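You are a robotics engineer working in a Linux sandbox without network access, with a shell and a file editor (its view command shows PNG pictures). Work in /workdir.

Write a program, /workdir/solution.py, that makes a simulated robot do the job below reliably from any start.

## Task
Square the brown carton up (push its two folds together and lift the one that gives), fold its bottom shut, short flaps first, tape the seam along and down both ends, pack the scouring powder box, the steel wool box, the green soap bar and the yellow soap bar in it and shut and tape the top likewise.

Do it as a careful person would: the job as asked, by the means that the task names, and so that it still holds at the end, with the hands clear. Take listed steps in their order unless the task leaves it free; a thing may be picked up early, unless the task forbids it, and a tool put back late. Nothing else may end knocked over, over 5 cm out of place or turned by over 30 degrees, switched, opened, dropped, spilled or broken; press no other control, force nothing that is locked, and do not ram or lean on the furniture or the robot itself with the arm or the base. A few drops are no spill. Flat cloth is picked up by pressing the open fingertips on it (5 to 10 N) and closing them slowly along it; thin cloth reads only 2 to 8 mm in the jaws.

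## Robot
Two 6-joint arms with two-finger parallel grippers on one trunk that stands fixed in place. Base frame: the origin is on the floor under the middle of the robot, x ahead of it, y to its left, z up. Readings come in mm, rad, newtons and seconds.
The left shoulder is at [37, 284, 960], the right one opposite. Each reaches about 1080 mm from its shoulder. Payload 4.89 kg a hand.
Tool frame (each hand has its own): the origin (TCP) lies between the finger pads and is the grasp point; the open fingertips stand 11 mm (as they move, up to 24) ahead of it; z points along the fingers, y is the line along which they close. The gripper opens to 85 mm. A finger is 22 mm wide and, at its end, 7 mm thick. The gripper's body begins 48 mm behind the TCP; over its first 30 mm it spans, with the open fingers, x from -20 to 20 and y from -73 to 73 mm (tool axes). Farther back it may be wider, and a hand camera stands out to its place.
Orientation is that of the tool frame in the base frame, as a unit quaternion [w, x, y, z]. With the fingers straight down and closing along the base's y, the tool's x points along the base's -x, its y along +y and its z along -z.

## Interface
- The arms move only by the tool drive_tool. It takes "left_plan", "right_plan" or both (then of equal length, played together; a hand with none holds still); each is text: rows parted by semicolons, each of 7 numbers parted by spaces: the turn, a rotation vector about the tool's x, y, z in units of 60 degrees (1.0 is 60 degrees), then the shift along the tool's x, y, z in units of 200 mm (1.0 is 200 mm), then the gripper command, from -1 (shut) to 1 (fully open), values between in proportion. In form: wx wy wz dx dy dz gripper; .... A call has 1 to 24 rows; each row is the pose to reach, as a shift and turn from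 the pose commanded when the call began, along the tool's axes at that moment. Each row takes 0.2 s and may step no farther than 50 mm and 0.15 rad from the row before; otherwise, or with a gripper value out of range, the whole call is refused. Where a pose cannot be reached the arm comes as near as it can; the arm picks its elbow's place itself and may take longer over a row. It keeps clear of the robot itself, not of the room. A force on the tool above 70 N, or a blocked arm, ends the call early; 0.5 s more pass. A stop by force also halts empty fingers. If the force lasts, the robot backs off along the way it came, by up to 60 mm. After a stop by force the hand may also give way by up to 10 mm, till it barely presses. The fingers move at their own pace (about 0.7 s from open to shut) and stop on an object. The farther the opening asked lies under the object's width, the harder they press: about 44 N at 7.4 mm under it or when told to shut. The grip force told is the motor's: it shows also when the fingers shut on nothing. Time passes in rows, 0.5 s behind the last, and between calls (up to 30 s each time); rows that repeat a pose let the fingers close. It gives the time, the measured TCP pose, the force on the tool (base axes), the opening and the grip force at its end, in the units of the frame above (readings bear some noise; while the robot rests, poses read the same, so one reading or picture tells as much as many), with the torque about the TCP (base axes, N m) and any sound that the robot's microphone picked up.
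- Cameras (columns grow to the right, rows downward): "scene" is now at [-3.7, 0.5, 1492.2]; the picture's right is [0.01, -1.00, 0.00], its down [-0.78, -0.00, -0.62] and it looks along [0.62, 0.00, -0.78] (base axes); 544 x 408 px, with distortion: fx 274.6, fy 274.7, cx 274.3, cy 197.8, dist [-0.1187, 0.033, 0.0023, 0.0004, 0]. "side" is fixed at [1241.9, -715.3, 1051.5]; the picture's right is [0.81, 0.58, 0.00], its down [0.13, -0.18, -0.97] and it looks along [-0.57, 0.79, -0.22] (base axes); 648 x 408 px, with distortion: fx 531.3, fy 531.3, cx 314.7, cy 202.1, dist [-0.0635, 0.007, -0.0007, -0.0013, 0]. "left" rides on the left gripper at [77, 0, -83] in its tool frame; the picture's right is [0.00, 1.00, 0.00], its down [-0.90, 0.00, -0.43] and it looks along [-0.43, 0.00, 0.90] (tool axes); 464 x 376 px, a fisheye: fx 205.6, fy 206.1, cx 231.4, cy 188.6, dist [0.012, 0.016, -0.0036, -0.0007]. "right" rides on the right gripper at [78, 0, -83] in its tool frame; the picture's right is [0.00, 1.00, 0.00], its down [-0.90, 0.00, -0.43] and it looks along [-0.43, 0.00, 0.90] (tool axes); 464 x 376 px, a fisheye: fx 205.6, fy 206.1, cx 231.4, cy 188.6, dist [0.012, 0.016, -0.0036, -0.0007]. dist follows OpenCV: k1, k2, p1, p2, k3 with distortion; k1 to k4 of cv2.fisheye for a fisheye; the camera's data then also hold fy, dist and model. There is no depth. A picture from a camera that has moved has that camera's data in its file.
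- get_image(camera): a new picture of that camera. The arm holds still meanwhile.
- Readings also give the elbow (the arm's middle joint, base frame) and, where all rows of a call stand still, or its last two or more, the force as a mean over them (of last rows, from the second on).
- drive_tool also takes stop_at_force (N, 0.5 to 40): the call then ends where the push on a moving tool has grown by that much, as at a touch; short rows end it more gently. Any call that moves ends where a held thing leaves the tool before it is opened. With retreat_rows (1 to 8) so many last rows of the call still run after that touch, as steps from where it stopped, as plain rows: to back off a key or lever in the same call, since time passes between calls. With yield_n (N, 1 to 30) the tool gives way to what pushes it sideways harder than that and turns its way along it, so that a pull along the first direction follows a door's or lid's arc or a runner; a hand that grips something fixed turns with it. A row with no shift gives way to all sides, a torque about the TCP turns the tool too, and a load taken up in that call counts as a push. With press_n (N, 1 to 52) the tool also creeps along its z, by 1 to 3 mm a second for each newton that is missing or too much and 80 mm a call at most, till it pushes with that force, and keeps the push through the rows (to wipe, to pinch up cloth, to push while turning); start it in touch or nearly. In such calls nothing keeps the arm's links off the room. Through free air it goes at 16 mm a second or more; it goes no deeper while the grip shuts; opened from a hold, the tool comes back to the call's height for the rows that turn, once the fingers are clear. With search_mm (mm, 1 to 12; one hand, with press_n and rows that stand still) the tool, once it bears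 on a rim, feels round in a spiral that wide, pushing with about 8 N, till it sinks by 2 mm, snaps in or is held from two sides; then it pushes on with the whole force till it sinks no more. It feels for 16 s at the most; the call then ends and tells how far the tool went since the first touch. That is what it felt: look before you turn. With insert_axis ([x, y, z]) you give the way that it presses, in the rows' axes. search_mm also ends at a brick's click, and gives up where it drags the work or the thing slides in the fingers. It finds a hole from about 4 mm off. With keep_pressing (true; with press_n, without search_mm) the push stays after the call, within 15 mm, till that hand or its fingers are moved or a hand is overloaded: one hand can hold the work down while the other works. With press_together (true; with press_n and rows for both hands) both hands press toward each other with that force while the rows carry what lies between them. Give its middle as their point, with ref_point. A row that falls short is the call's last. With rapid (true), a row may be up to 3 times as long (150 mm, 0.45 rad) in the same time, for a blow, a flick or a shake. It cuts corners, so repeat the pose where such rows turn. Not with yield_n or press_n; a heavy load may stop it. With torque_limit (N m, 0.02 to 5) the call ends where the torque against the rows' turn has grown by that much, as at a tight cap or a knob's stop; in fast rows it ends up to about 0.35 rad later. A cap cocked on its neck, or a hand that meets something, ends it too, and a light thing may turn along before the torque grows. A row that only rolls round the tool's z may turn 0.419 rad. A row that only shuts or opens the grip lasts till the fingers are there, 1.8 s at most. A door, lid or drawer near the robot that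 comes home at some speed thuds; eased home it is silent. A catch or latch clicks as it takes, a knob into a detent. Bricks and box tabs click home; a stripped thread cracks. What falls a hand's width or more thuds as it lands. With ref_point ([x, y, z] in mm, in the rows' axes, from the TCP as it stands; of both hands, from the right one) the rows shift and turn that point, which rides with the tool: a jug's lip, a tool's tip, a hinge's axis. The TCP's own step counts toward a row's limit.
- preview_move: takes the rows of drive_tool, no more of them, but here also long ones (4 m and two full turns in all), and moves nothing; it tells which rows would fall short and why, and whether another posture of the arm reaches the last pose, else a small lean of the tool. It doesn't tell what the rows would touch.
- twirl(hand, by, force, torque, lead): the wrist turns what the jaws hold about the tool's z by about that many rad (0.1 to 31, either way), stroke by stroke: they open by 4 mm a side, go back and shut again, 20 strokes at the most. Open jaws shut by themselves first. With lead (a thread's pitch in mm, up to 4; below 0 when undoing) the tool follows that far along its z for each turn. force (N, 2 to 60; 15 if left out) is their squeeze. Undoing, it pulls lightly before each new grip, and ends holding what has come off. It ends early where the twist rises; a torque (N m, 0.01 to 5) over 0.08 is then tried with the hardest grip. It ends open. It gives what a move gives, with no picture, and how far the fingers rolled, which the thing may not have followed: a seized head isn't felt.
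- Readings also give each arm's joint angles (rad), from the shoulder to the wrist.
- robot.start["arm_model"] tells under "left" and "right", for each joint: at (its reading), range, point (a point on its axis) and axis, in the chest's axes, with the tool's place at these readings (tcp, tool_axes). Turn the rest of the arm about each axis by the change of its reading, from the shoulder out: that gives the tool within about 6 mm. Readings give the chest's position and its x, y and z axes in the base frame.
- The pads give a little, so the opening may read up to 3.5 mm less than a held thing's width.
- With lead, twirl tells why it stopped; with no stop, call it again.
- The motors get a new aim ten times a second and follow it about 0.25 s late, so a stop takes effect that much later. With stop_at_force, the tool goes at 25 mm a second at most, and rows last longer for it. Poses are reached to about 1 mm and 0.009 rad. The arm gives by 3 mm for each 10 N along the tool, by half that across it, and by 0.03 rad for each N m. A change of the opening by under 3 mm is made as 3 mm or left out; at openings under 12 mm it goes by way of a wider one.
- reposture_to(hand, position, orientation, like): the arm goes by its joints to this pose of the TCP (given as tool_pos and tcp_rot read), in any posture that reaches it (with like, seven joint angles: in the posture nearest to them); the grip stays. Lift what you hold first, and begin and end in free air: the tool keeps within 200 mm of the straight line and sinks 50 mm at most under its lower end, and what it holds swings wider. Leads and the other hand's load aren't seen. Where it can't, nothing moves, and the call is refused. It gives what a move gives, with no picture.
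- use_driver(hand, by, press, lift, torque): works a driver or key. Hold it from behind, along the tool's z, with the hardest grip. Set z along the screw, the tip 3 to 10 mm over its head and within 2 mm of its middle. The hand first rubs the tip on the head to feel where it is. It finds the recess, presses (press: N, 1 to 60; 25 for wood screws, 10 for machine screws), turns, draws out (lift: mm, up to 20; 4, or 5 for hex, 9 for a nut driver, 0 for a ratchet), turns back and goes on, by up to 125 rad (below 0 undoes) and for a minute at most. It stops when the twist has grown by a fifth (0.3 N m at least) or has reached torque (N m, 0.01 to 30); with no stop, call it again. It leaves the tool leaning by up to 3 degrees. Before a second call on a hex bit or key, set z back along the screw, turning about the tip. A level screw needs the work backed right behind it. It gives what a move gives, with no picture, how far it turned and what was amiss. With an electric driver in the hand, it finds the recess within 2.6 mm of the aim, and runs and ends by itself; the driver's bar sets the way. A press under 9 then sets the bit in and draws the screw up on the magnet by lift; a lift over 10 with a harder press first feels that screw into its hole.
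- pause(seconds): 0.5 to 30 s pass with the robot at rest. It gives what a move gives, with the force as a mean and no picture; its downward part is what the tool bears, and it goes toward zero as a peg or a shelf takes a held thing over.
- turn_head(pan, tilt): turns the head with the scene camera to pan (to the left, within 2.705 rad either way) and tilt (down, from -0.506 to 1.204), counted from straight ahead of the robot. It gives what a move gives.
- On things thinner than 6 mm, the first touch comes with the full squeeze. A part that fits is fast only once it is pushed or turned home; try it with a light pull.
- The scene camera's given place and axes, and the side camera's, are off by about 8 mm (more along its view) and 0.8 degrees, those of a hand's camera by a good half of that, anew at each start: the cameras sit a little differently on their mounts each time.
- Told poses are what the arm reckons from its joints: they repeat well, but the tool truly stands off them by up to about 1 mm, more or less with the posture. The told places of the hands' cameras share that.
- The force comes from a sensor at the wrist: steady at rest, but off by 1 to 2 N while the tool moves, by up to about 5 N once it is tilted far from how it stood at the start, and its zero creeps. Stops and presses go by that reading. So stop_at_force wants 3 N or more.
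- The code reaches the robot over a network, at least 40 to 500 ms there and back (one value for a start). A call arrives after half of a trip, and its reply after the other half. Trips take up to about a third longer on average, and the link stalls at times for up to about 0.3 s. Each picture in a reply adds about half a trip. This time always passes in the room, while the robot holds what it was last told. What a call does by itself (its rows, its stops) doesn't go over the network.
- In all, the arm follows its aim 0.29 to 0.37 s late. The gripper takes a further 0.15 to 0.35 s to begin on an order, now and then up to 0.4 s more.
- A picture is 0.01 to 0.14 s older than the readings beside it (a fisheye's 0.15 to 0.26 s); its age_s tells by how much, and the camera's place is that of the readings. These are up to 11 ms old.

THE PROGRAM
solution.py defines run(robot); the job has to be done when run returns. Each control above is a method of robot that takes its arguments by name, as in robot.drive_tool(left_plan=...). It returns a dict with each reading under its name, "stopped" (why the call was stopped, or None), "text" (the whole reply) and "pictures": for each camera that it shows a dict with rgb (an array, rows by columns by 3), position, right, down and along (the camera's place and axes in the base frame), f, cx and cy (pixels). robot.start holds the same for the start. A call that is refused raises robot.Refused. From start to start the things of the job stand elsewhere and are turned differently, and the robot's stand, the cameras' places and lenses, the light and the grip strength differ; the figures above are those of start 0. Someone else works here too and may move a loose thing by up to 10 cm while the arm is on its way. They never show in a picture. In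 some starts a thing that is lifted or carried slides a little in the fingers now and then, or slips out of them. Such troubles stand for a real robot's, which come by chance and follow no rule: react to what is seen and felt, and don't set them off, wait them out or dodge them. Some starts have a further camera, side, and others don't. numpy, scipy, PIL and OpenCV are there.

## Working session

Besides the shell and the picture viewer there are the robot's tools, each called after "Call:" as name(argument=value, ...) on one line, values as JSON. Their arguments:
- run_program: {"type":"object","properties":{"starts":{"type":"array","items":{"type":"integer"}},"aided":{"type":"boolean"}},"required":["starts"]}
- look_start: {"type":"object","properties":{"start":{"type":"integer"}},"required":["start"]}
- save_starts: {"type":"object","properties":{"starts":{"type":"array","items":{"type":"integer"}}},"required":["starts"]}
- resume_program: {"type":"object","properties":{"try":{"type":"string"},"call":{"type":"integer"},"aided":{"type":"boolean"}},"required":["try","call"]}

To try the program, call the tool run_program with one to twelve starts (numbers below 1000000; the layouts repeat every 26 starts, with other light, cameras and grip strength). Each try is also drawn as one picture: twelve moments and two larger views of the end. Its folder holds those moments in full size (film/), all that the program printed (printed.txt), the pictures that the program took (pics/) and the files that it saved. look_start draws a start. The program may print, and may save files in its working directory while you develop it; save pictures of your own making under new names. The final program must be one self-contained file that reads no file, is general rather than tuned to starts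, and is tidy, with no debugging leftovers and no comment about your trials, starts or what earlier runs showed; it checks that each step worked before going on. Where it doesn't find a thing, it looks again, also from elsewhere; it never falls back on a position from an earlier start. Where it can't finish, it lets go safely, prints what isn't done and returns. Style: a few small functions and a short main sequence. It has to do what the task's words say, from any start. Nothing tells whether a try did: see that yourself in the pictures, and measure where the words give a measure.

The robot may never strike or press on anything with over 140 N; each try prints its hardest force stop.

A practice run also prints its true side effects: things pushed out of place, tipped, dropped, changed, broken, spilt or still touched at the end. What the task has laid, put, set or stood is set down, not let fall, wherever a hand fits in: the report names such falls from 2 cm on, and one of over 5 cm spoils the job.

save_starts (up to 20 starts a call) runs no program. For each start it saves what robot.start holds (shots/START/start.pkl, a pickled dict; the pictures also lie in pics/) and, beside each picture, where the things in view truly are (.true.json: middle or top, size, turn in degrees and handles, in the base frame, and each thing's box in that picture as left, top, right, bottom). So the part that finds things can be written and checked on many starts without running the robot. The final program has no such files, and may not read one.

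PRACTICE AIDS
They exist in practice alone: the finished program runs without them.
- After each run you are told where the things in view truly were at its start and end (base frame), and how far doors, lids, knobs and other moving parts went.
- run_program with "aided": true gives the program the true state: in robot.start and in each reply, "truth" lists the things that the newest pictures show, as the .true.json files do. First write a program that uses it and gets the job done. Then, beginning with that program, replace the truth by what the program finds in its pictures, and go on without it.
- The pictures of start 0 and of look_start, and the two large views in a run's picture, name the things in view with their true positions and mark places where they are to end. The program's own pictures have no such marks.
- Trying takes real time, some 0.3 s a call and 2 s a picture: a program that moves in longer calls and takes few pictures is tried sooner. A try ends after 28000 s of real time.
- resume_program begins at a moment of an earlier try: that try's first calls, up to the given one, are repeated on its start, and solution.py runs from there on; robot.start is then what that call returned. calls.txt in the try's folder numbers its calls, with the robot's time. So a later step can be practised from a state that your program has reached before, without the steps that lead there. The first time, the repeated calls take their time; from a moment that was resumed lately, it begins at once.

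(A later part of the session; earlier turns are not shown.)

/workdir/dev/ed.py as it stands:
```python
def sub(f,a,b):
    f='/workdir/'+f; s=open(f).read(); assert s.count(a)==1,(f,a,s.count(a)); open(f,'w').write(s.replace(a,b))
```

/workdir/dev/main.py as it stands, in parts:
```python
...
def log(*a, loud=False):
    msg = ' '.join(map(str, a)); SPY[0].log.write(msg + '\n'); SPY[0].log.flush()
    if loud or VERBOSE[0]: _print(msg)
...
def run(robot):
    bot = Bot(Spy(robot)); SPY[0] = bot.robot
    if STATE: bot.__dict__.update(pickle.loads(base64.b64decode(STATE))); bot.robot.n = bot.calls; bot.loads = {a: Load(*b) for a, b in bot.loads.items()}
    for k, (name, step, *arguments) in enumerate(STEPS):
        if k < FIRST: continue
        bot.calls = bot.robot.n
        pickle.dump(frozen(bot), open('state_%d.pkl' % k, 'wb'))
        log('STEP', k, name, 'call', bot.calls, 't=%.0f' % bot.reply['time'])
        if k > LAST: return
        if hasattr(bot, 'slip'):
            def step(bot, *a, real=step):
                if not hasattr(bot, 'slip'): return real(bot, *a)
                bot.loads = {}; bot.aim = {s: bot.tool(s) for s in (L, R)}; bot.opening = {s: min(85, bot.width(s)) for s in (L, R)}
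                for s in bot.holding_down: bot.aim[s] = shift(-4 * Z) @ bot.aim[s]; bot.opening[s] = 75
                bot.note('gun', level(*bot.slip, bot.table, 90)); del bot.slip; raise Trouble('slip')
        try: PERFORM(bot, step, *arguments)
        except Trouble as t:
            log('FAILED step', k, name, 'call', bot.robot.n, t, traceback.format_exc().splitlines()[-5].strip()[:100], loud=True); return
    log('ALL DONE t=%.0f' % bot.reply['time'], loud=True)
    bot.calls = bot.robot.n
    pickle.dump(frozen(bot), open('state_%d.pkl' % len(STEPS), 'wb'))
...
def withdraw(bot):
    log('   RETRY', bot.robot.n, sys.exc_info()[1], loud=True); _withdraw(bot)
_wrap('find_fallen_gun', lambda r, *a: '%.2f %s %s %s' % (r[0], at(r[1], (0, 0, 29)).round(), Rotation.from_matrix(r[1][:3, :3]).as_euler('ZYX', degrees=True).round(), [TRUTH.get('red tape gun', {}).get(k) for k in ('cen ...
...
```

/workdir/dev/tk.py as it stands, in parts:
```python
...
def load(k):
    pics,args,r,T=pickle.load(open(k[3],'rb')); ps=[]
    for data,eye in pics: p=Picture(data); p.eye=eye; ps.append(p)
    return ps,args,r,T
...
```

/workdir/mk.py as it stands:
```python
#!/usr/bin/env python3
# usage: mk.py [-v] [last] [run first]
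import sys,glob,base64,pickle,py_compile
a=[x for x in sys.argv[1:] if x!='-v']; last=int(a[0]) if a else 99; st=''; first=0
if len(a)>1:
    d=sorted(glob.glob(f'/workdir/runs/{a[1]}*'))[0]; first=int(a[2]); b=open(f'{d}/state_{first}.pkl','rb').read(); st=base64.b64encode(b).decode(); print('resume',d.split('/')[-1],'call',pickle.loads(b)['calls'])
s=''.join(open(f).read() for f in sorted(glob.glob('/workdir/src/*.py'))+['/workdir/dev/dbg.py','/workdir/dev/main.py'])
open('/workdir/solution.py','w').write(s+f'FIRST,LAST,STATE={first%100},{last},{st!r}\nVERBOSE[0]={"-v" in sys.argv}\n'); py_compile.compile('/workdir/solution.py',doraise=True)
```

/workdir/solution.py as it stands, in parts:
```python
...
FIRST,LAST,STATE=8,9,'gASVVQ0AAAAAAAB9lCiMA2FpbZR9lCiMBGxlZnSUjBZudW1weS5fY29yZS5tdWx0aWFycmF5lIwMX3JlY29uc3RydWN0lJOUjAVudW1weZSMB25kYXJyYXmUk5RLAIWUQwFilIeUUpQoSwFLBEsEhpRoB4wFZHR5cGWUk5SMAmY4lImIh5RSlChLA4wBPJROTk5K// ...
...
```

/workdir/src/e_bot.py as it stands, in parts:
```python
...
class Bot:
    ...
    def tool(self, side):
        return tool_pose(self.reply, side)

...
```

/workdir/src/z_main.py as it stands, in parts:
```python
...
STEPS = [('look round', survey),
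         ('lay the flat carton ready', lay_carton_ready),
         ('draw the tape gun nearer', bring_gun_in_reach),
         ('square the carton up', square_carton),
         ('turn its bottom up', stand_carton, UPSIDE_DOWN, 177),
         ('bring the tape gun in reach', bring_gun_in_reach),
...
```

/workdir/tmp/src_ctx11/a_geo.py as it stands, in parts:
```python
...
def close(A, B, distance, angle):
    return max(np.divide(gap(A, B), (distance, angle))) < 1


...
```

Call:
resume_program(try="073_start113", call=195)

```text
start 113: the program ran to its end; ended at 913 s after 130 calls; force stops 0; side effects: none; picture: runs/080_start113/film.png
truly, at the start (base frame, mm): brown carton middle [837.0, -180.0, 751.0], turned -119.0 degrees; scouring powder box middle [899.0, 143.0, 772.0], turned -88.0 degrees; brown carton inside top [798.0, -158.0, 827.0], turned -119.0 degrees; steel wool box middle [905.0, 43.0, 771.0], turned -84.0 degrees; green soap bar middle [776.0, 136.0, 768.0], turned -85.0 degrees; yellow soap bar middle [781.0, 36.0, 768.0], turned -90.0 degrees; brown carton right bottom flap middle [672.0, -300.0, 753.0], turned to -0.0 degrees (shut 90.0, open 0.0); brown carton back bottom flap middle [686.0, -267.0, 760.0], turned to 0.0 degrees (shut 90.0, open 0.0); brown carton back wall middle [764.0, -311.0, 760.0], turned to 178.0 degrees (shut 90.0, open 0.0); brown carton back top flap middle [841.0, -354.0, 760.0], turned to 0.0 degrees (shut 90.0, open 0.0); brown carton front bottom flap middle [759.0, -136.0, 751.0], turned to 0.0 degrees (shut 90.0, open 0.0); red tape gun middle [881.0, -524.0, 778.0], turned 15.0 degrees; brown carton left bottom flap middle [780.0, -108.0, 757.0], turned to 0.0 degrees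 (shut 90.0, open 0.0); brown carton left wall middle [854.0, -149.0, 757.0], turned to 2.0 degrees (shut 90.0, open 0.0); brown carton front top flap middle [914.0, -223.0, 751.0], turned to 0.0 degrees (shut 90.0, open 0.0); brown carton left top flap middle [928.0, -190.0, 757.0], turned to 0.0 degrees (shut 90.0, open 0.0)
truly, at the end (base frame, mm): brown carton middle [768.0, -77.0, 875.0], turned 167.0 degrees; scouring powder box middle [899.0, 143.0, 772.0], turned -88.0 degrees; brown carton inside top [751.0, -152.0, 920.0], turned 167.0 degrees; steel wool box middle [905.0, 43.0, 771.0], turned -84.0 degrees; green soap bar middle [776.0, 136.0, 768.0], turned -85.0 degrees; yellow soap bar middle [781.0, 36.0, 768.0], turned -90.0 degrees; red tape gun middle [783.0, -527.0, 778.0], turned -141.0 degrees; brown carton back wall middle [731.0, -226.0, 875.0], turned to 90.9 degrees (shut 90.0, open 0.0); brown carton back bottom flap middle [740.0, -189.0, 926.0], turned to 90.2 degrees (shut 90.0, open 0.0); brown carton back top flap middle [731.0, -226.0, 786.0], turned to 0.7 degrees (shut 90.0, open 0.0); brown carton left wall middle [858.0, -178.0, 875.0], turned to 89.1 degrees (shut 90.0, open 0.0); brown carton right bottom flap middle [678.0, -135.0, 922.0], turned to 89.9 degrees (shut 90.0, open 0.0)
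truly, parts that move: brown carton right bottom flap turns from 90 (shut) to 0 (open) degrees: -0 at the start, -0 to 90 on the way, 89.9 at the end; brown carton back bottom flap turns from 90 (shut) to 0 (open) degrees: 0 at the start, 0 to 90.3 on the way, 90.2 at the end; brown carton back wall turns from 90 (shut) to 0 (open) degrees: 178 at the start, 90.9 to 178 on the way, 90.9 at the end; brown carton back top flap turns from 90 (shut) to 0 (open) degrees: 0 at the start, 0 to 2.3 on the way, 0.7 at the end; brown carton front bottom flap turns from 90 (shut) to 0 (open) degrees: 0 at the start, 0 to 90.3 on the way, 90.3 at the end; brown carton left bottom flap turns from 90 (shut) to 0 (open) degrees: 0 at the start, 0 to 90 on the way, 89.9 at the end; brown carton left wall turns from 90 (shut) to 0 (open) degrees: 2 at the start, 2 to 89.1 on the way, 89.1 at the end; brown carton front top flap turns from 90 (shut) to 0 (open) degrees: 0 at the start, 0 to 1.9 on the way, 1.8 at the end
Trying again, since slip.
   RETRY 195 slip
```

```bash
cd /workdir && grep -v "look right" $(ls -d runs/* | tail -1)/log.txt | sed 's/| l- [^|]*//' | cut -c1-110 | sed -n 13,30p; grep  "find_fallen\|laying\|RETRY\|roll \|find gun" $(ls -d runs/* | tail -1)/log.txt | cut -c1-100 | head -20
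```

```text
   find_fallen_gun 0.22 [ 889. -229.  796.] [-110.  -21.  -90.] [None, None, None]
#211 t=644 | r8 [ 850 -335  946] F[-0.3  0.1  0.6] w85.1  
#212 t=647 | r2 [ 850 -334  896] F[-0.2 -0.6  0.3] w85.1  
#213 t=650 | r3 [ 850 -335  895] F[-0.7  0.   0.6] w55.2g28  
#214 t=652 | r6 [ 851 -335  946] F[-0.3 -0.3 -3.7] w55.2g28  
#215 t=655 | r2 [ 864 -412  936] F[-0.7 -0.9 -2.3] w55.2g29  
#216 t=658 | r2 [ 864 -412  895] F[ 0.1 -0.5 -2. ] w55.2g29 touch 
#217 t=660 | l1 [ 684 -143  943] F[-1.3  1.1 16.6] w77.5g8  
#218 t=664 | r3 [ 865 -413  895] F[-0.1 -0.7  0.1] w80.5  
#219 t=665 | r2 [ 857 -433  951] F[-0.3 -0.4  0.1] w80.5  
#220 t=668 | r9 [ 847 -369 1027] F[ 0.2 -0.8 -0.4] w85.1  
#222 t=671 | r3 [ 845 -441 1085] F[ 0.2 -0.2 -0.2] w85.1  
#224 t=674 | r4 [ 835 -300 1086] F[ 0.4 -0.9 -0.1] w85.1  
   find_fallen_gun 1.74 [ 908. -308.  796.] [-112.  -21.  -90.] [None, None, None]
#226 t=682 | r3 [ 851 -369 1028] F[ 0.1 -0.2  0.1] w85.1  
#228 t=685 | r3 [ 849 -441 1086] F[0.  0.1 0.1] w85.1  
#230 t=688 | r4 [ 840 -299 1086] F[ 0.2 -1.1  0. ] w85.1  
   find_fallen_gun 1.79 [ 908. -307.  796.] [-112.  -21.  -90.] [None, None, None]
   RETRY 195 slip
   find_fallen_gun 1.65 [ 886. -229.  796.] [-111.  -21.  -90.] [None, None, None]
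   find_fallen_gun 0.22 [ 889. -229.  796.] [-110.  -21.  -90.] [None, None, None]
   find_fallen_gun 1.74 [ 908. -308.  796.] [-112.  -21.  -90.] [None, None, None]
   find_fallen_gun 1.79 [ 908. -307.  796.] [-112.  -21.  -90.] [None, None, None]
   laying_place (802 -544 -126.6) [ 62.  87.  43. 123.  98.]
   find_fallen_gun 2.71 [ 784. -529.  778.] [-141.    0.    0.] [None, None, None]
   find_fallen_gun 3.05 [ 784. -529.  778.] [-141.    0.    0.] [None, None, None]
   find gun 0.72 (783 -528 -140.9) 
   find gun 0.75 (784 -529 -141.1) 
   roll ripriprip depth 22.9
   roll ripriprip depth 6.0
   roll ripripripripriprip depth 4.4
   roll ripriprip depth 14.7
   find gun 0.70 (783 -529 -140.7) 
```

```bash
cd /workdir; python3 - <<'E'
import pickle
s=pickle.load(open('/workdir/runs/074_start126/state_13.pkl','rb')); s['calls']=319
import numpy as np
pickle.dump(s,open('/workdir/runs/073_start126/state_13.pkl','wb'))
exec(open('dev/ed.py').read())
sub('dev/main.py',"    for k, (name, step, *arguments) in enumerate(STEPS):\n","    if STATE and not hasattr(bot, 'slip') and not all(close(bot.aim[s], bot.tool(s), 20, 5) for s in (L, R)): bot.aim = {s: bot.tool(s) for s in (L, R)}\n    for k, (name, step, *arguments) in enumerate(STEPS):\n")
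sub('dev/main.py',"log('   RETRY', bot.robot.n, sys.exc_info()[1], loud=True)","log('   RETRY', bot.robot.n, sys.exc_info()[1])")
E
./mk.py 14 073_start126 13
```

```text
resume 073_start126 call 319
```

Call:
resume_program(try="073_start126", call=319)

```text
start 126: the program ran to its end; ended at 873 s after 50 calls; force stops 0; side effects: green soap was dropped, not set down; powder box was dropped, not set down; scouring powder box was let fall 20 cm into its place; green soap bar was let fall 16 cm into its place; picture: runs/081_start126/film.png
truly, at the start (base frame, mm): brown carton middle [747.0, -137.0, 739.0], turned -28.0 degrees; scouring powder box middle [583.0, 168.0, 760.0], turned -49.0 degrees; brown carton inside top [726.0, -176.0, 815.0], turned -28.0 degrees; steel wool box middle [651.0, 94.0, 759.0], turned -45.0 degrees; green soap bar middle [491.0, 85.0, 756.0], turned -46.0 degrees; yellow soap bar middle [559.0, 11.0, 756.0], turned -51.0 degrees; blue tray middle [571.0, 89.0, 743.0], turned -48.0 degrees; brown carton left bottom flap middle [676.0, -195.0, 745.0], turned to 0.0 degrees (shut 90.0, open 0.0); brown carton front bottom flap middle [705.0, -215.0, 739.0], turned to 0.0 degrees (shut 90.0, open 0.0); brown carton left wall middle [716.0, -120.0, 745.0], turned to 2.0 degrees (shut 90.0, open 0.0); brown carton back bottom flap middle [837.0, -286.0, 748.0], turned to 0.0 degrees (shut 90.0, open 0.0); brown carton left top flap middle [756.0, -45.0, 745.0], turned to 0.0 degrees (shut 90.0, open 0.0); checked towel middle [855.0, 305.0, 762.0], its own corners [[819.0, 397.0, 738.0], [854.0, 291.0, 738.0], [898.0, 203.0, 738.0], [896.0, 384.0, 738.0]], 23% lying open
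truly, at the end (base frame, mm): brown carton middle [780.0, -51.0, 789.0], turned -44.0 degrees; scouring powder box middle [760.0, -136.0, 763.0], turned -140.0 degrees; brown carton inside top [727.0, -106.0, 745.0], turned -44.0 degrees; steel wool box middle [687.0, -67.0, 762.0], turned 46.0 degrees; green soap bar middle [772.0, -137.0, 797.0], turned -132.0 degrees; yellow soap bar middle [558.0, 11.0, 756.0], turned -51.0 degrees; brown carton back top flap middle [677.0, -164.0, 878.0], turned to 1.0 degrees (shut 90.0, open 0.0); brown carton left top flap middle [647.0, -30.0, 874.0], turned to 0.0 degrees (shut 90.0, open 0.0); blue tray middle [571.0, 89.0, 743.0], turned -48.0 degrees; brown carton back wall middle [677.0, -164.0, 789.0], turned to 91.3 degrees (shut 90.0, open 0.0); brown carton right top flap middle [810.0, -185.0, 874.0], turned to -1.4 degrees (shut 90.0, open 0.0); brown carton front top flap middle [789.0, -42.0, 876.0], turned to -18.9 degrees (shut 90.0, open 0.0); brown carton left wall middle [647.0, -30.0, 789.0], turned to 88.7 degrees (shut 90.0, open 0.0); brown carton right wall middle [809.0, -185.0, 789.0], turned to 88.7 degrees (shut 90.0, open 0.0); brown carton front bottom flap middle [754.0, -78.0, 739.0], turned to 90.0 degrees (shut 90.0, open 0.0)
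truly, parts that move: brown carton left bottom flap turns from 90 (shut) to 0 (open) degrees: 0 at the start, 0 to 89.7 on the way, 89.7 at the end; brown carton front bottom flap turns from 90 (shut) to 0 (open) degrees: 0 at the start, 0 to 90.2 on the way, 90 at the end; brown carton left wall turns from 90 (shut) to 0 (open) degrees: 2 at the start, 2 to 88.7 on the way, 88.7 at the end; brown carton back bottom flap turns from 90 (shut) to 0 (open) degrees: 0 at the start, 0 to 90.2 on the way, 90 at the end; brown carton left top flap turns from 90 (shut) to 0 (open) degrees: 0 at the start, 0 to 0 on the way, 0 at the end; brown carton right top flap turns from 90 (shut) to 0 (open) degrees: 1.2 at the start, -2 to 1.2 on the way, -1.4 at the end; brown carton back top flap turns from 90 (shut) to 0 (open) degrees: 1.2 at the start, 1 to 1.2 on the way, 1 at the end; brown carton front top flap turns from 90 (shut) to 0 (open) degrees: 0.8 at the start, -29 to 0.8 on the way, -18.9 at the end
Trying again, since the green soap bar is not to be seen.
Trying again, since the green soap bar is not to be seen.
Trying again, since the green soap bar is not to be seen.
Trying again, since the green soap bar is not to be seen.
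FAILED step 13 pack the green soap bar call 369 the green soap bar is not to be seen locate(bot, [name], 300)
```

```bash
cd /workdir && grep -v "look " $(ls -d runs/* | tail -1)/log.txt | cut -c1-110 | head -60
```

```text
STEP 13 pack the green soap bar call 319 t=805
#320 t=812 | l13 [ 665 -104 1124] F[-0.2  0.8  0.3] w85.2  
#322 t=815 | r10 [ 561 -221 1080] F[-1.  -0.5 -0.3] w85.2  
   carton 0.48 [ 704. -131.  790.] corner 94.4 None e None 
   carton 0.78 [ 726. -108.  790.] corner 87.4 None e None 
#324 t=820 | l8 [464 105 963] F[0.  0.8 0.4] w85.2  
   find green soap bar 0.11 (548 4 40.5) 
#326 t=822 | l3 [ 415   53 1021] F[0.6 0.9 0.7] w85.2  
   find green soap bar 0.10 (560 14 41.8) 
#328 t=824 | l4 [ 503  165 1022] F[-0.3  0.4 -1.1] w85.2  
   find green soap bar 0.10 (549 3 41.0) 
   RETRY 329 the green soap bar is not to be seen
#330 t=827 | l7 [ 666  -61 1124] F[-0.2  0.9  0. ] w85.2  
#332 t=828 | r1 [ 569 -181 1080] F[-1.  -0.3 -0.4] w85.2  
   carton 0.77 [ 727. -109.  790.] corner 89.1 None e None 
#334 t=832 | l8 [464 105 963] F[-0.1  0.5  0.4] w85.2  
   find green soap bar 0.09 (560 14 41.1) 
#336 t=834 | l3 [ 416   53 1021] F[0.6 1.1 0.6] w85.2  
   find green soap bar 0.09 (548 4 40.8) 
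#338 t=836 | l4 [ 503  165 1022] F[-0.6  0.  -0.6] w85.2  
   find green soap bar 0.10 (547 3 41.8) 
   RETRY 339 the green soap bar is not to be seen
#340 t=840 | l7 [ 667  -60 1124] F[0.  0.8 0.1] w85.2  
#342 t=841 | r1 [ 571 -183 1080] F[-1.  -0.2 -0.6] w85.2  
   carton 0.76 [ 726. -108.  790.] corner 87.8 None e None 
#344 t=845 | l8 [464 106 963] F[0.  0.6 0.4] w85.2  
   find green soap bar 0.10 (548 4 40.2) 
#346 t=847 | l3 [ 415   53 1022] F[0.7 0.7 0.6] w85.2  
   find green soap bar 0.09 (548 3 41.1) 
#348 t=849 | l4 [ 502  165 1022] F[-0.2  0.2 -0.8] w85.2  
   find green soap bar 0.10 (548 3 41.1) 
   RETRY 349 the green soap bar is not to be seen
#350 t=852 | l7 [ 666  -60 1124] F[ 0.1  0.7 -0.1] w85.2  
#352 t=853 | r1 [ 571 -182 1080] F[-0.5 -0.3 -0.2] w85.2  
   carton 0.77 [ 727. -109.  790.] corner 88.5 None e None 
#354 t=857 | l8 [465 105 963] F[0.1 0.6 0.4] w85.2  
   find green soap bar 0.08 (553 -2 41.8) 
#356 t=859 | l3 [ 415   53 1021] F[0.5 0.9 0.6] w85.2  
   find green soap bar 0.09 (548 4 41.5) 
#358 t=861 | l4 [ 503  165 1022] F[ 0.   0.1 -0.8] w85.2  
   find green soap bar 0.10 (548 4 41.7) 
   RETRY 359 the green soap bar is not to be seen
#360 t=864 | l7 [ 667  -62 1124] F[-0.5  0.6  0.2] w85.2  
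#362 t=865 | r1 [ 571 -183 1080] F[-0.6 -0.1 -0.1] w85.2  
   carton 0.77 [ 727. -109.  790.] corner 88.4 None e None 
#364 t=869 | l8 [465 104 963] F[-0.1  0.5  0.4] w85.2  
   find green soap bar 0.09 (547 6 39.7) 
#366 t=871 | l3 [ 415   53 1021] F[0.5 0.9 0.4] w85.2  
   find green soap bar 0.09 (549 3 42.1) 
#368 t=873 | l4 [ 503  165 1022] F[-0.1  0.1 -0.9] w85.2  
   find green soap bar 0.10 (549 3 41.2) 
FAILED step 13 pack the green soap bar call 369 the green soap bar is not to be seen locate(bot, [name], 300)
```

```bash
cd /workdir && wc -l src/*.py && cat src/k_pack.py && cat src/z_main.py
```

```text
  123 src/a_geo.py
  203 src/b_vis.py
  183 src/c_things.py
  136 src/d_arm.py
  164 src/e_bot.py
  129 src/f_poses.py
  185 src/g_plan.py
  118 src/h_look.py
  142 src/i_square.py
  137 src/j_gun.py
  119 src/j_seal.py
   99 src/k_pack.py
   65 src/z_main.py
 1803 total
# ---------------------------------------------------------------- packing

# The goods go in two stacks on the carton's middle line: distance along it, and height over the table.
SLOTS = dict(zip(GOODS, ((47, 8), (-56, 8), (49, 46), (-53, 44))))
WALLS = ([((x, -95, -103), (x + 30, 95, 76)) for x in (-140, 110)]
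         + [((-114, y, -103), (114, y + 4, 76)) for y in (-99, 95)])


def slot_of(bot, name):
    along, height = SLOTS[name]
    return rim_frame(bot) @ shift(along, 0, height - 103)


def best_grasp(bot, name, sides):
    """The hand and the grasp for a good, and whether it goes into its slot turned round."""
    options = list(itertools.product(range(-18, 19, 6), range(-35, 36, 5), (0, 180), (0, 180), (-6, 0, 6)))
    grasps = np.array([turn(Z, flip) @ shift(along, 0, 10) @ pressing((0, 0, 0), X, lean, 55)[0]
                       for along, lean, flip, _, _ in options])
    turns = np.array([turn(Z, sum(option[3:])) for option in options])
    stations = ([(shift(up * Z) @ bot.frame(name), 'walls') for up in (0, 70)]
                + [(shift(up * Z) @ slot_of(bot, name) @ turns, 'carton') for up in (0, 100, 200)])
    bot.note('walls', rim_frame(bot), WALLS)
    margins = [least([ease(bot, side, frame @ grasps, 65, [name, left_out]) for frame, left_out in stations])
               for side in sides]
    del bot.solids['walls']
    merits = np.minimum(margins, 12) + np.divide(margins, 4) - abs(np.array(options)) @ (0.15, 0.05, 0, 0, 0.5)
    merits[bot.failures % len(sides)] += 4 * bot.failures  # further tries favour each hand in turn
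    hand, best = divmod(merits.argmax(), len(options))
    return sides[hand], grasps[best], turns[best]


def open_above(bot, side, name, grasp, up):
    """Brings a hand above a good, opened as wide as the good's neighbours allow."""
    frame, width = bot.frame(name), GOODS[name][1][1]
    tips = hand_spheres(width)[:4]
    room = clearance((at(frame @ grasp, tips[:, :3]), tips[:, 3]), bot.obstacles('table', 'tray', name))
    take_stances(bot, frame, {side: (grasp, width + np.clip(room, 5, 20 - 2 * bot.failures))}, up)


def take_good(bot, name):
    """Picks a good up; gives the hand, and the pose of its tool in the frame of the good's slot."""
    length, width, height = GOODS[name][1]
    locate(bot, [name], 300)
    side, grasp, _ = best_grasp(bot, name, (L, R))
    open_above(bot, side, name, grasp, 70)
    confirm(bot, name, side)
    side, grasp, turned = best_grasp(bot, name, [side])
    open_above(bot, side, name, grasp, 45)
    spheres = np.c_[at(inv(grasp), [(x * (length / 2 - 22), 0, height / 2) for x in (-1, 1)]), [35, 35]]
    take(bot, side, name, grasp, np.arange(width, height - 3, -3.1), 2.5, spheres)
    return side, turned @ grasp


def lower_good(bot, side, name, grasp):
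    """Lowers a good into its slot, a little farther along where it meets an edge; gives where it came to rest."""
    slot = slot_of(bot, name)
    for outward in (0, 7, -7, 14):
        place = slot @ shift(np.sign(SLOTS[name][0]) * outward * X)
        bot.move({side: shift(((bot.aim[side] - place @ grasp)[2, 3] + 5) * Z) @ place @ grasp})
        bot.move({side: shift(-15 * Z) @ place @ grasp}, stop_at_force=4)
        if close(bot.aim[side], place @ grasp, 12, 10):
            return place
        bot.rise(side, 8)
    raise Trouble(f'the {name} does not go down into the carton')


def seen_in_slot(bot, name, picture):
    place = slot_of(bot, name)[:3, 3]
    return find_good(name, [picture], place[2] - TRAY_FLOOR, place, 45)[0] > 0.52 - 0.04 * bot.failures


def packed_already(bot, name):
    """Whether a good that left the hand over the carton lies in its slot."""
    place = slot_of(bot, name)[:3, 3]
    return (norm((middle(bot, name) - place)[:2]) < 70
            and seen_in_slot(bot, name, look_at(bot, (L, R)[bot.failures % 2], place, 330, 0, slant=0)))


def pack(bot, name):
    locate_carton(bot)
    if packed_already(bot, name):
        return
    carton, over = bot.frame('carton'), shift((205 - SLOTS[name][1]) * Z)
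    side, grasp = take_good(bot, name)
    bot.travel(side, over @ slot_of(bot, name) @ grasp)
    locate_carton(bot)
    if close(bot.frame('carton'), carton, 20, 6):  # it has not been moved, and was better seen with empty hands
        bot.note('carton', carton, [OPEN_BOX])
    bot.park(OTHER[side])
    slot = lower_good(bot, side, name, grasp)
    del bot.loads[side]
    bot.note(name, slot)
    bot.grip(side, bot.width(side) + 10)
    bot.move({side: over @ slot @ grasp}, pace=25)
    bot.idle.add(side)
    if not seen_in_slot(bot, name, bot.look(side)):
        raise Trouble(f'the {name} does not lie in the carton')


# ---------------------------------------------------------------- the job

STEPS = [('look round', survey),
         ('lay the flat carton ready', lay_carton_ready),
         ('draw the tape gun nearer', bring_gun_in_reach),
         ('square the carton up', square_carton),
         ('turn its bottom up', stand_carton, UPSIDE_DOWN, 177),
         ('bring the tape gun in reach', bring_gun_in_reach),
         ('fold the bottom flaps', fold_flaps),
         ('shut the bottom', shut_flaps, OPEN_BOX),
         ('tape the bottom', tape_seam),
         ('put the tape gun down', put_gun_down),
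         ('turn the carton upright', stand_carton, np.eye(4), 103),
         *[('pack the ' + name, pack, name) for name in GOODS],
         ('bring the tape gun in reach again', bring_gun_in_reach),
         ('fold the top flaps', fold_flaps),
         ('shut the top', shut_flaps, SHUT_BOX),
         ('tape the top', tape_seam),
         ('put the tape gun down again', put_gun_down),
         ('slide the tape gun back', return_gun),
         ('clear the hands', Bot.park, L, R)]


def withdraw(bot):
    """Draws the hands back from their work, except one that holds flaps down."""
    for side in {L, R} - bot.idle - bot.holding_down:
        with contextlib.suppress(Trouble):
            if side not in bot.loads:
                bot.grip(side, max(bot.width(side) + 8, 40))
            bot.back_off(side, by=25)
            bot.rise(side, max(0, bot.table + 230 - bot.aim[side][2, 3]))
        bot.idle.add(side)
    for side in list(bot.loads):
        put_back(bot, side)


def perform(bot, step, *arguments):
    """Does a step, and tries it again where it does not work."""
    for bot.failures in range(5):
        try:
            return step(bot, *arguments)
        except Trouble as trouble:
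            if bot.failures == 4:
                raise
            print(f'Trying again, since {trouble}.')
            withdraw(bot)


def let_go(bot):
    bot.holding_down.clear()
    with contextlib.suppress(Trouble):
        withdraw(bot)
        bot.park(L, R)


def run(robot):
    bot = Bot(robot)
    for done, (_, *step) in enumerate(STEPS):
        try:
            perform(bot, *step)
        except Exception as trouble:
            let_go(bot)
            print(f'Stopped, since {trouble}. Not done:', '; '.join(name for name, *_ in STEPS[done:]))
            return
    print('The carton is packed and taped shut.')
```

```bash
cd /workdir && cat src/*.py > solution.py && cp solution.py tmp/final_082.py && python -m py_compile solution.py && awk 'length>120' solution.py | wc -l && cat src/a_geo.py src/d_arm.py src/e_bot.py
```

```text
0
"""Erects a flat carton, tapes its bottom, packs four goods in it and tapes its top.

Lengths are in mm and angles in degrees, except for joint angles. Poses are 4 x 4 matrices.
"""
import collections
import contextlib
import functools
import itertools

import cv2
import numpy as np
from numpy.linalg import inv, norm
from scipy.ndimage import gaussian_filter1d
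from scipy.spatial.transform import Rotation

# ---------------------------------------------------------------- geometry

X, Y, Z = np.eye(3)


def first(pair):
    return pair[0]


def sind(angle):
    return np.sin(np.radians(angle))


def cosd(angle):
    return np.cos(np.radians(angle))


def dot(a, b):
    return np.sum(a * b, -1)


def unit(v):
    return np.asarray(v, float) / (norm(v, axis=-1, keepdims=True) + 1e-12)


def shift(*offset):
    T = np.eye(4)
    T[:3, 3] = np.ravel(offset)
    return T


def turn(axis, angle, about=(0, 0, 0)):
    T = np.eye(4)
    T[:3, :3] = cv2.Rodrigues(unit(axis) * np.radians(angle))[0]
    T[:3, 3] = about - T[:3, :3] @ about
    return T


def pose(place, z, x):
    """The frame at a place with the given z axis and an x axis as near to x as can be."""
    z, y = unit(z), unit(np.cross(z, x))
    T = shift(place)
    T[:3, :3] = np.transpose([np.cross(y, z), y, z])
    return T


def level(x, y, z, yaw):
    return shift(x, y, z) @ turn(Z, yaw)


def levels(rows, z):
    """Level frames at a height for rows of x, y and yaw."""
    return np.array([level(x, y, z, yaw) for x, y, yaw in rows])


def yaw_of(T):
    return np.degrees(np.arctan2(T[..., 1, 0], T[..., 0, 0]))


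def at(T, points):
    return np.asarray(points, float) @ T[:3, :3].T + T[:3, 3]


def rotvec(T):
    return Rotation.from_matrix(T[:3, :3]).as_rotvec()


def gap(A, B):
    """Distance and angle between two poses."""
    return norm(A[:3, 3] - B[:3, 3]), np.degrees(norm(rotvec(inv(A) @ B)))


def close(A, B, distance, angle):
    return max(np.divide(gap(A, B), (distance, angle))) < 1


def between(A, B, share):
    T = shift(A[:3, 3] + share * (B[:3, 3] - A[:3, 3]))
    T[:3, :3] = A[:3, :3] @ cv2.Rodrigues(share * rotvec(inv(A) @ B))[0]
    return T


def plate(corner, one, other):
    return np.asarray(corner, float) + np.array([[0, 0], [1, 0], [1, 1], [0, 1]]) @ np.array([one, other])


def disc(x, y, z, radius):
    return np.array([(x + radius * cosd(a), y + radius * sind(a), z) for a in range(0, 360, 20)])


def block(low, high):
    """The top and the four sides of a box."""
    a, b, c = np.diag(np.subtract(high, low))
    return [plate(high, -a, -b), plate(low, a, c), plate(low, b, c), plate(high, -a, -c), plate(high, -b, -c)]


def search(merit, mean, spread, rounds=6, count=150):
    """Looks for the numbers with the highest merit by ever narrower sampling; gives merit and numbers."""
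    random = np.random.default_rng(0)
    best, root = np.array([mean], float), np.diag(spread)
    for _ in range(rounds):
        tries = np.vstack([best, best[:3].mean(0) + random.standard_normal((count, len(spread))) @ root.T])
        merits = merit(tries)
        best = tries[np.argsort(-merits)[:count // 10]]
        root = np.linalg.cholesky(0.8 * np.atleast_2d(np.cov(best.T)) + 0.2 * root @ root.T)
    return merits.max(), best[0]


# ---------------------------------------------------------------- the arms' shape and reach

L, R = 'left', 'right'
OTHER = {L: R, R: L}
MIRROR = {L: np.array([1, -1, 1]), R: np.ones(3)}
SHOULDER = np.array([60, -420, 960])
UPPER_ARM, FOREARM, WRIST_ASIDE, WRIST_ON, HAND = 425, 392, 134, 100, 242
JOINT_RANGE = np.array([[-1.2, -1.0, 0.0, -1.1, 0.15, -3.05], [1.6, 1.9, 2.8, 4.7, 2.9, 3.05]])
HAND_CAMERA = np.array([77, 0, -83])
PARKED = {L: pose((440, 330, 1090), (0.45, -0.3, -0.85), -X), R: pose((470, -420, 1090), (0.45, 0.3, -0.85), -X)}


def ahead(opening):
    """How far the fingertips stand ahead of the TCP."""
    return np.interp(opening, [0, 20, 40, 60, 85], [24, 23.5, 21.3, 18, 11])


def arm_plane(swing):
    zero = 0 * swing
    return np.stack([np.cos(swing), np.sin(swing), zero], -1), np.stack([-np.sin(swing), np.cos(swing), zero], -1)


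def joints_for(side, T):
    """Joint angles for tool poses, and the slack in reach and joint range (below 0: not reachable)."""
    x, z, place = (T[..., :3, i] * MIRROR[side] for i in (0, 2, 3))
    wrist = place - HAND * z - SHOULDER
    radius = np.maximum(norm(wrist[..., :2], axis=-1), WRIST_ASIDE)
    swing = np.arctan2(wrist[..., 1], wrist[..., 0]) - np.arcsin(WRIST_ASIDE / radius)
    out, aside = arm_plane(swing)
    link = unit(np.cross(z, aside))
    end = wrist - WRIST_ON * link - WRIST_ASIDE * aside
    bend = np.arccos(np.clip((dot(end, end) - UPPER_ARM ** 2 - FOREARM ** 2) / (2 * UPPER_ARM * FOREARM), -1, 1))
    lift = np.arctan2(dot(end, out), end[..., 2]) - np.angle(UPPER_ARM + FOREARM * np.exp(1j * bend))
    nod = (lift + bend + np.arctan2(link[..., 2], dot(link, out)) + 1.33) % (2 * np.pi) - 1.33
    roll = np.arctan2(dot(np.cross(x, link), z), -dot(link, x))
    joints = np.stack([swing, lift, bend, nod, np.arccos(np.clip(dot(z, aside), -1, 1)), roll], -1)
    in_range = np.minimum(joints - JOINT_RANGE[0], JOINT_RANGE[1] - joints).min(-1)
    return joints, np.min([UPPER_ARM + FOREARM - 1 - norm(end, axis=-1), 200 * in_range, radius - 200], 0)


def in_reach(side, T):
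    """A tool pose, leaned toward the shoulder by the few degrees that the arm may need to reach it."""
    axis = np.cross(Z, SHOULDER * MIRROR[side] - T[:3, 3])
    leaned = np.array([turn(axis, angle, T[:3, 3]) @ T for angle in range(15)])
    return leaned[np.argmax(joints_for(side, leaned)[1] > 0)]


def links(side, joints):
    """Tool poses for joint angles, and the centres of the spheres that cover the arm."""
    swing, lift, bend, nod, tilt, roll = np.moveaxis(joints[..., None], -2, 0)
    out, aside = arm_plane(swing[..., 0])
    upper, fore, link = (np.sin(a) * out + np.cos(a) * Z for a in (lift, lift + bend, lift + bend - nod + np.pi / 2))
    elbow = SHOULDER + UPPER_ARM * upper
    end = elbow + FOREARM * fore
    z = np.cross(aside, link) * np.sin(tilt) + aside * np.cos(tilt)
    x = -link * np.cos(roll) - np.cross(z, link) * np.sin(roll)
    x, z, place = (v * MIRROR[side] for v in (x, z, end + WRIST_ASIDE * aside + WRIST_ON * link + HAND * z))
    T = np.zeros(x.shape[:-1] + (4, 4)) + np.eye(4)
    T[..., :3, :] = np.stack([x, np.cross(z, x), z, place], -1)
    centres = ([elbow + 145 * aside - d * upper for d in (0, 90, 180)] + [end - d * fore for d in range(65, 400, 65)]
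               + [end + d * aside for d in (-10, 55)] + [end + WRIST_ASIDE * aside + d * link for d in (-15, 45)])
    return T, np.stack(centres, -2) * MIRROR[side]


ARM_RADII = [75, 60, 55, 45, 45, 45, 45, 55, 62, 50, 45, 50, 45]


def hand_spheres(opening):
    """Rows of x, y, z and radius in the tool frame: first the fingers, then the body, the wrist and the camera."""
    half, tip = opening / 2, ahead(opening)
    finger = [(6, half + 4, tip - 5, 5), (-6, half + 4, tip - 5, 5), (0, half + 6, tip - 24, 10),
              (0, half + 14, tip - 48, 15), (0, 48 + half / 5, -60, 18), (0, 20, -66, 22)]
    return np.array([(x, y * s, z, r) for x, y, z, r in finger for s in (1, -1)]
                    + [(0, 0, z, 43) for z in (-110, -155, -200)]
                    + [(0, 0, -255, 50), (85, 0, -92, 27), (55, 0, -118, 18), (-48, 0, -107, 25)])


def body(side, joints, opening, load=()):
    """Centres and radii of the spheres that cover an arm, its hand and what that holds."""
    T, arm = links(side, joints)
    hand = np.vstack([hand_spheres(opening), *load])
    centres = hand[:, :3] @ np.swapaxes(T[..., :3, :3], -1, -2) + T[..., None, :3, 3]
    return np.concatenate([centres, arm], -2), np.r_[hand[:, 3], ARM_RADII]


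def clearance(spheres, solids):
    """The least distance from spheres to solids, each given as frame, low corner, high corner."""
    least = np.inf
    for frame, low, high in solids:
        local = at(inv(frame), spheres[0])
        beyond = np.maximum(np.subtract(low, local), local - high)
        least = np.minimum(least, norm(np.maximum(beyond, 0), axis=-1) + np.minimum(beyond.max(-1), 0) - spheres[1])
    return least.min(-1)


def separation(one, other):
    """The least distance between the arms, less the berth that the robot gives their thick parts."""
    radii = [radius + 14 * (radius > 44) for _, radius in (one, other)]
    squares = dot(one[0], one[0])[..., None] + dot(other[0], other[0])[..., None, :]
    distances = np.sqrt(abs(squares - 2 * one[0] @ np.swapaxes(other[0], -1, -2)))
    return (distances - radii[0][:, None] - radii[1]).min((-1, -2))


def polyline(corners, steps):
    shares = np.linspace(0, 1, steps + 1)[1:, None]
    points = corners[..., :-1, None, :] + shares * np.diff(corners, axis=-2)[..., None, :]
    return points.reshape(corners.shape[:-2] + (-1, corners.shape[-1]))


def route(start, goal, room):
    """Joint angles that lead from start to goal such that room(joints), the clearance, stays ample; or None."""
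    ends = room(np.array([start, goal]))
    lever = np.array([700, 700, 500, 300, 300, 120])

    def corners(detours):
        via = detours[:, :12].reshape(-1, 2, 6) + detours[:, None, 12:18]
        via += [start, goal] + np.clip(detours[:, 18:, None], 0, 1) * [goal - start, start - goal]
        return np.concatenate([via[:, :1] * 0 + start, via, via[:, :1] * 0 + goal], 1)

    def lack(path):
        wanted = [min(e, 35) + norm((path - q) * lever, axis=-1) / 6 for e, q in zip(ends, (start, goal))]
        return np.maximum(np.minimum(np.minimum(*wanted), 35) - room(path), 0).max(-1)

    def merit(detours):
        way = corners(detours)
        return -norm(np.diff(way, axis=1) * lever, axis=-1).sum(1) - 40 * lack(polyline(way, 12))

    straight = np.r_[np.zeros(18), 0.3, 0.3]
    for wide, rounds in ((0, 0), (0.12, 8), (0.3, 14), (0.5, 20)):
        detour = search(merit, straight, [wide / 2] * 12 + [wide] * 6 + [0.3] * 2, rounds)[1] if wide else straight
        path = polyline(corners(detour[None])[0], 40)
        if lack(path) < 5 or wide and room(path).min() > min(12, ends.min() - 3):
            return path
    return None


# ---------------------------------------------------------------- driving the robot


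class Trouble(Exception):
    """A step did not work."""


Load = collections.namedtuple('Load', 'name frame grasp spheres')


def tool_pose(reply, side):
    T = shift(reply[side + '_tool_pos'])
    T[:3, :3] = Rotation.from_quat(np.roll(reply[side + '_tcp_rot'], -1)).as_matrix()
    return T


class Bot:
    """The robot, with the poses last commanded and what is known of the things round it."""

    def __init__(self, robot):
        self.robot, self.reply = robot, robot.start
        self.aim = {side: self.tool(side) for side in (L, R)}
        self.opening = {side: min(85, self.width(side)) for side in (L, R)}
        self.loads = {}
        self.corrections = dict.fromkeys((L, R, 'scene'), (0, 0, 0))
        self.idle, self.holding_down = {L, R}, set()
        self.solids = {}
        self.note('robot', np.eye(4))
        self.sounds, self.gun_home, self.failures = '', None, 0
        self.table = 740  # the usual height of a table, till it is felt

    def tool(self, side):
        return tool_pose(self.reply, side)

    def width(self, side):
        return self.reply[side + '_gripper_width']

    def squeezes(self, side, force=1.2):
        return self.reply[side + '_gripper_force'] > force

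    def force(self, side):
        return np.array(self.reply[side + '_wrist_force'])

    def look(self, camera):
        return Picture(self.robot.get_image(camera=camera)['pictures'][camera], self.corrections[camera])

    def drive(self, rows, **options):
        """Plays a list of poses for each hand that moves. After a stop, a hand that holds flaps presses anew."""
        def text(side, T):
            step = inv(self.aim[side]) @ T
            numbers = (*rotvec(step) / np.radians(60), *step[:3, 3] / 200, self.opening[side] / 42.5 - 1)
            return ' '.join(f'{n:.5f}' for n in numbers)

        plans = {side + '_plan': '; '.join(text(side, T) for T in poses) for side, poses in rows.items()}
        try:
            self.reply = self.robot.drive_tool(**plans, **options)
        except self.robot.Refused as refusal:
            raise Trouble(f'a move was refused ({refusal})') from refusal
        self.sounds += self.reply.get('heard', '')
        stopped = self.reply['stopped'] or ''
        arrived = all(close(self.tool(side), poses[-1], 10, 5) for side, poses in rows.items())
        if not stopped and not arrived and any('out of reach' in key for key in self.reply):
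            stopped = 'a pose is out of reach'
        pressing_rows = {side: [self.aim[side]] for side in self.holding_down - set(rows)}
        for side in (L, R):
            self.aim[side] = self.tool(side) if stopped else rows.get(side, [self.aim[side]])[-1]
        if stopped and pressing_rows:
            self.drive(pressing_rows)
        return stopped

    def move(self, paths, openings=(), pace=45, hold=0, **options):
        """Takes hands together through their poses, at pace mm a row. Tells whether a touch ended it."""
        self.opening.update(openings)
        self.idle -= set(paths)
        paths = {side: [self.aim[side]] + [in_reach(side, T) for T in np.reshape(path, (-1, 4, 4))]
                 for side, path in paths.items()}
        rows = {side: [] for side in paths}
        for legs in zip(*(zip(path, path[1:]) for path in paths.values())):
            count = 1 + int(np.max([np.divide(gap(*leg), (pace, min(8.2, pace / 3))) for leg in legs]))
            for side, leg in zip(paths, legs):
                rows[side] += [between(*leg, (i + 1) / count) for i in range(count)]
        rows = {side: poses + poses[-1:] * hold for side, poses in rows.items()}
        while any(rows.values()):
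            stopped, done = self.drive({side: poses[:24] for side, poses in rows.items()}, **options), 24
            self.check_loads(stopped)
            if 'as much as was asked' in stopped:
                return True
            if 'held thing left' in stopped:
                done = int(stopped.split()[3]) - 1
            elif stopped:
                raise Trouble(stopped)
            rows = {side: poses[done:] for side, poses in rows.items()}
        return False

    def check_loads(self, stopped):
        for side, load in list(self.loads.items()):
            empty = self.width(side) < 10 or not self.squeezes(side)
            if empty or 'held thing left' in stopped and side + ' hand' in stopped:
                del self.loads[side]
                self.note(load.name, shift((self.aim[side] - load.frame @ load.grasp)[:3, 3] * (1, 1, 0)) @ load.frame)
                raise Trouble(f'the {load.name} slipped out of the hand')

    def grip(self, side, opening):
        self.move({side: self.aim[side]}, {side: min(opening, 85)}, hold=2)
        return self.width(side)

    def back_off(self, *sides, by=60):
        self.move({side: self.aim[side] @ shift(0, 0, -by) for side in sides})
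        self.idle |= set(sides)

    def rise(self, side, by=60):
        self.move({side: shift(by * Z) @ self.aim[side]})

    def note(self, name, frame, boxes=None):
        """Keeps where a thing is, and the boxes that cover it."""
        self.solids[name] = [(frame, low, high) for low, high in boxes or COVERS[name]]
        return frame

    def frame(self, name):
        return self.solids[name][0][0]

    def free_hands(self):
        return [side for side in (L, R) if side not in self.holding_down and side not in self.loads]

    def obstacles(self, *without):
        return [solid for name, parts in self.solids.items() if name not in without for solid in parts]

    def joints(self, side):
        return joints_for(side, self.aim[side])[0]

    def spheres(self, side, joints=None):
        load = self.loads[side].spheres if side in self.loads else ()
        return body(side, self.joints(side) if joints is None else joints, self.opening[side], load)

    def room(self, side, joints):
        """The clearance of an arm at these joint angles from all things and from the other arm."""
        spheres = self.spheres(side, joints)
        return np.minimum(clearance(spheres, self.obstacles()), separation(spheres, self.spheres(OTHER[side])))

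    def travel(self, side, goal, opening=None):
        """Takes a hand through free air to a pose. An idle arm that is in its way is parked first."""
        other = OTHER[side]
        if opening is not None:
            self.opening[side] = opening
        end, slack = joints_for(side, in_reach(side, goal))
        if other in self.idle and separation(self.spheres(side, np.linspace(self.joints(side), end, 9)),
                                             self.spheres(other)).min() < 30:
            self.idle -= {side}
            self.park(other)
        path = route(self.joints(side), end, lambda joints: self.room(side, joints)) if slack > -8 else None
        if path is None:
            raise Trouble(f'there is no free way for the {side} arm')
        poses, kept = links(side, path)[0], [self.aim[side]]
        for T, after in zip(poses, poses[1:]):
            if not close(kept[-1], after, 45, 8.2):
                kept.append(T)
        self.move({side: kept[1:] + [goal]})

    def park(self, *sides):
        for side in sides:
            if not close(self.aim[side], PARKED[side], 5, 5):
                self.travel(side, PARKED[side])
```

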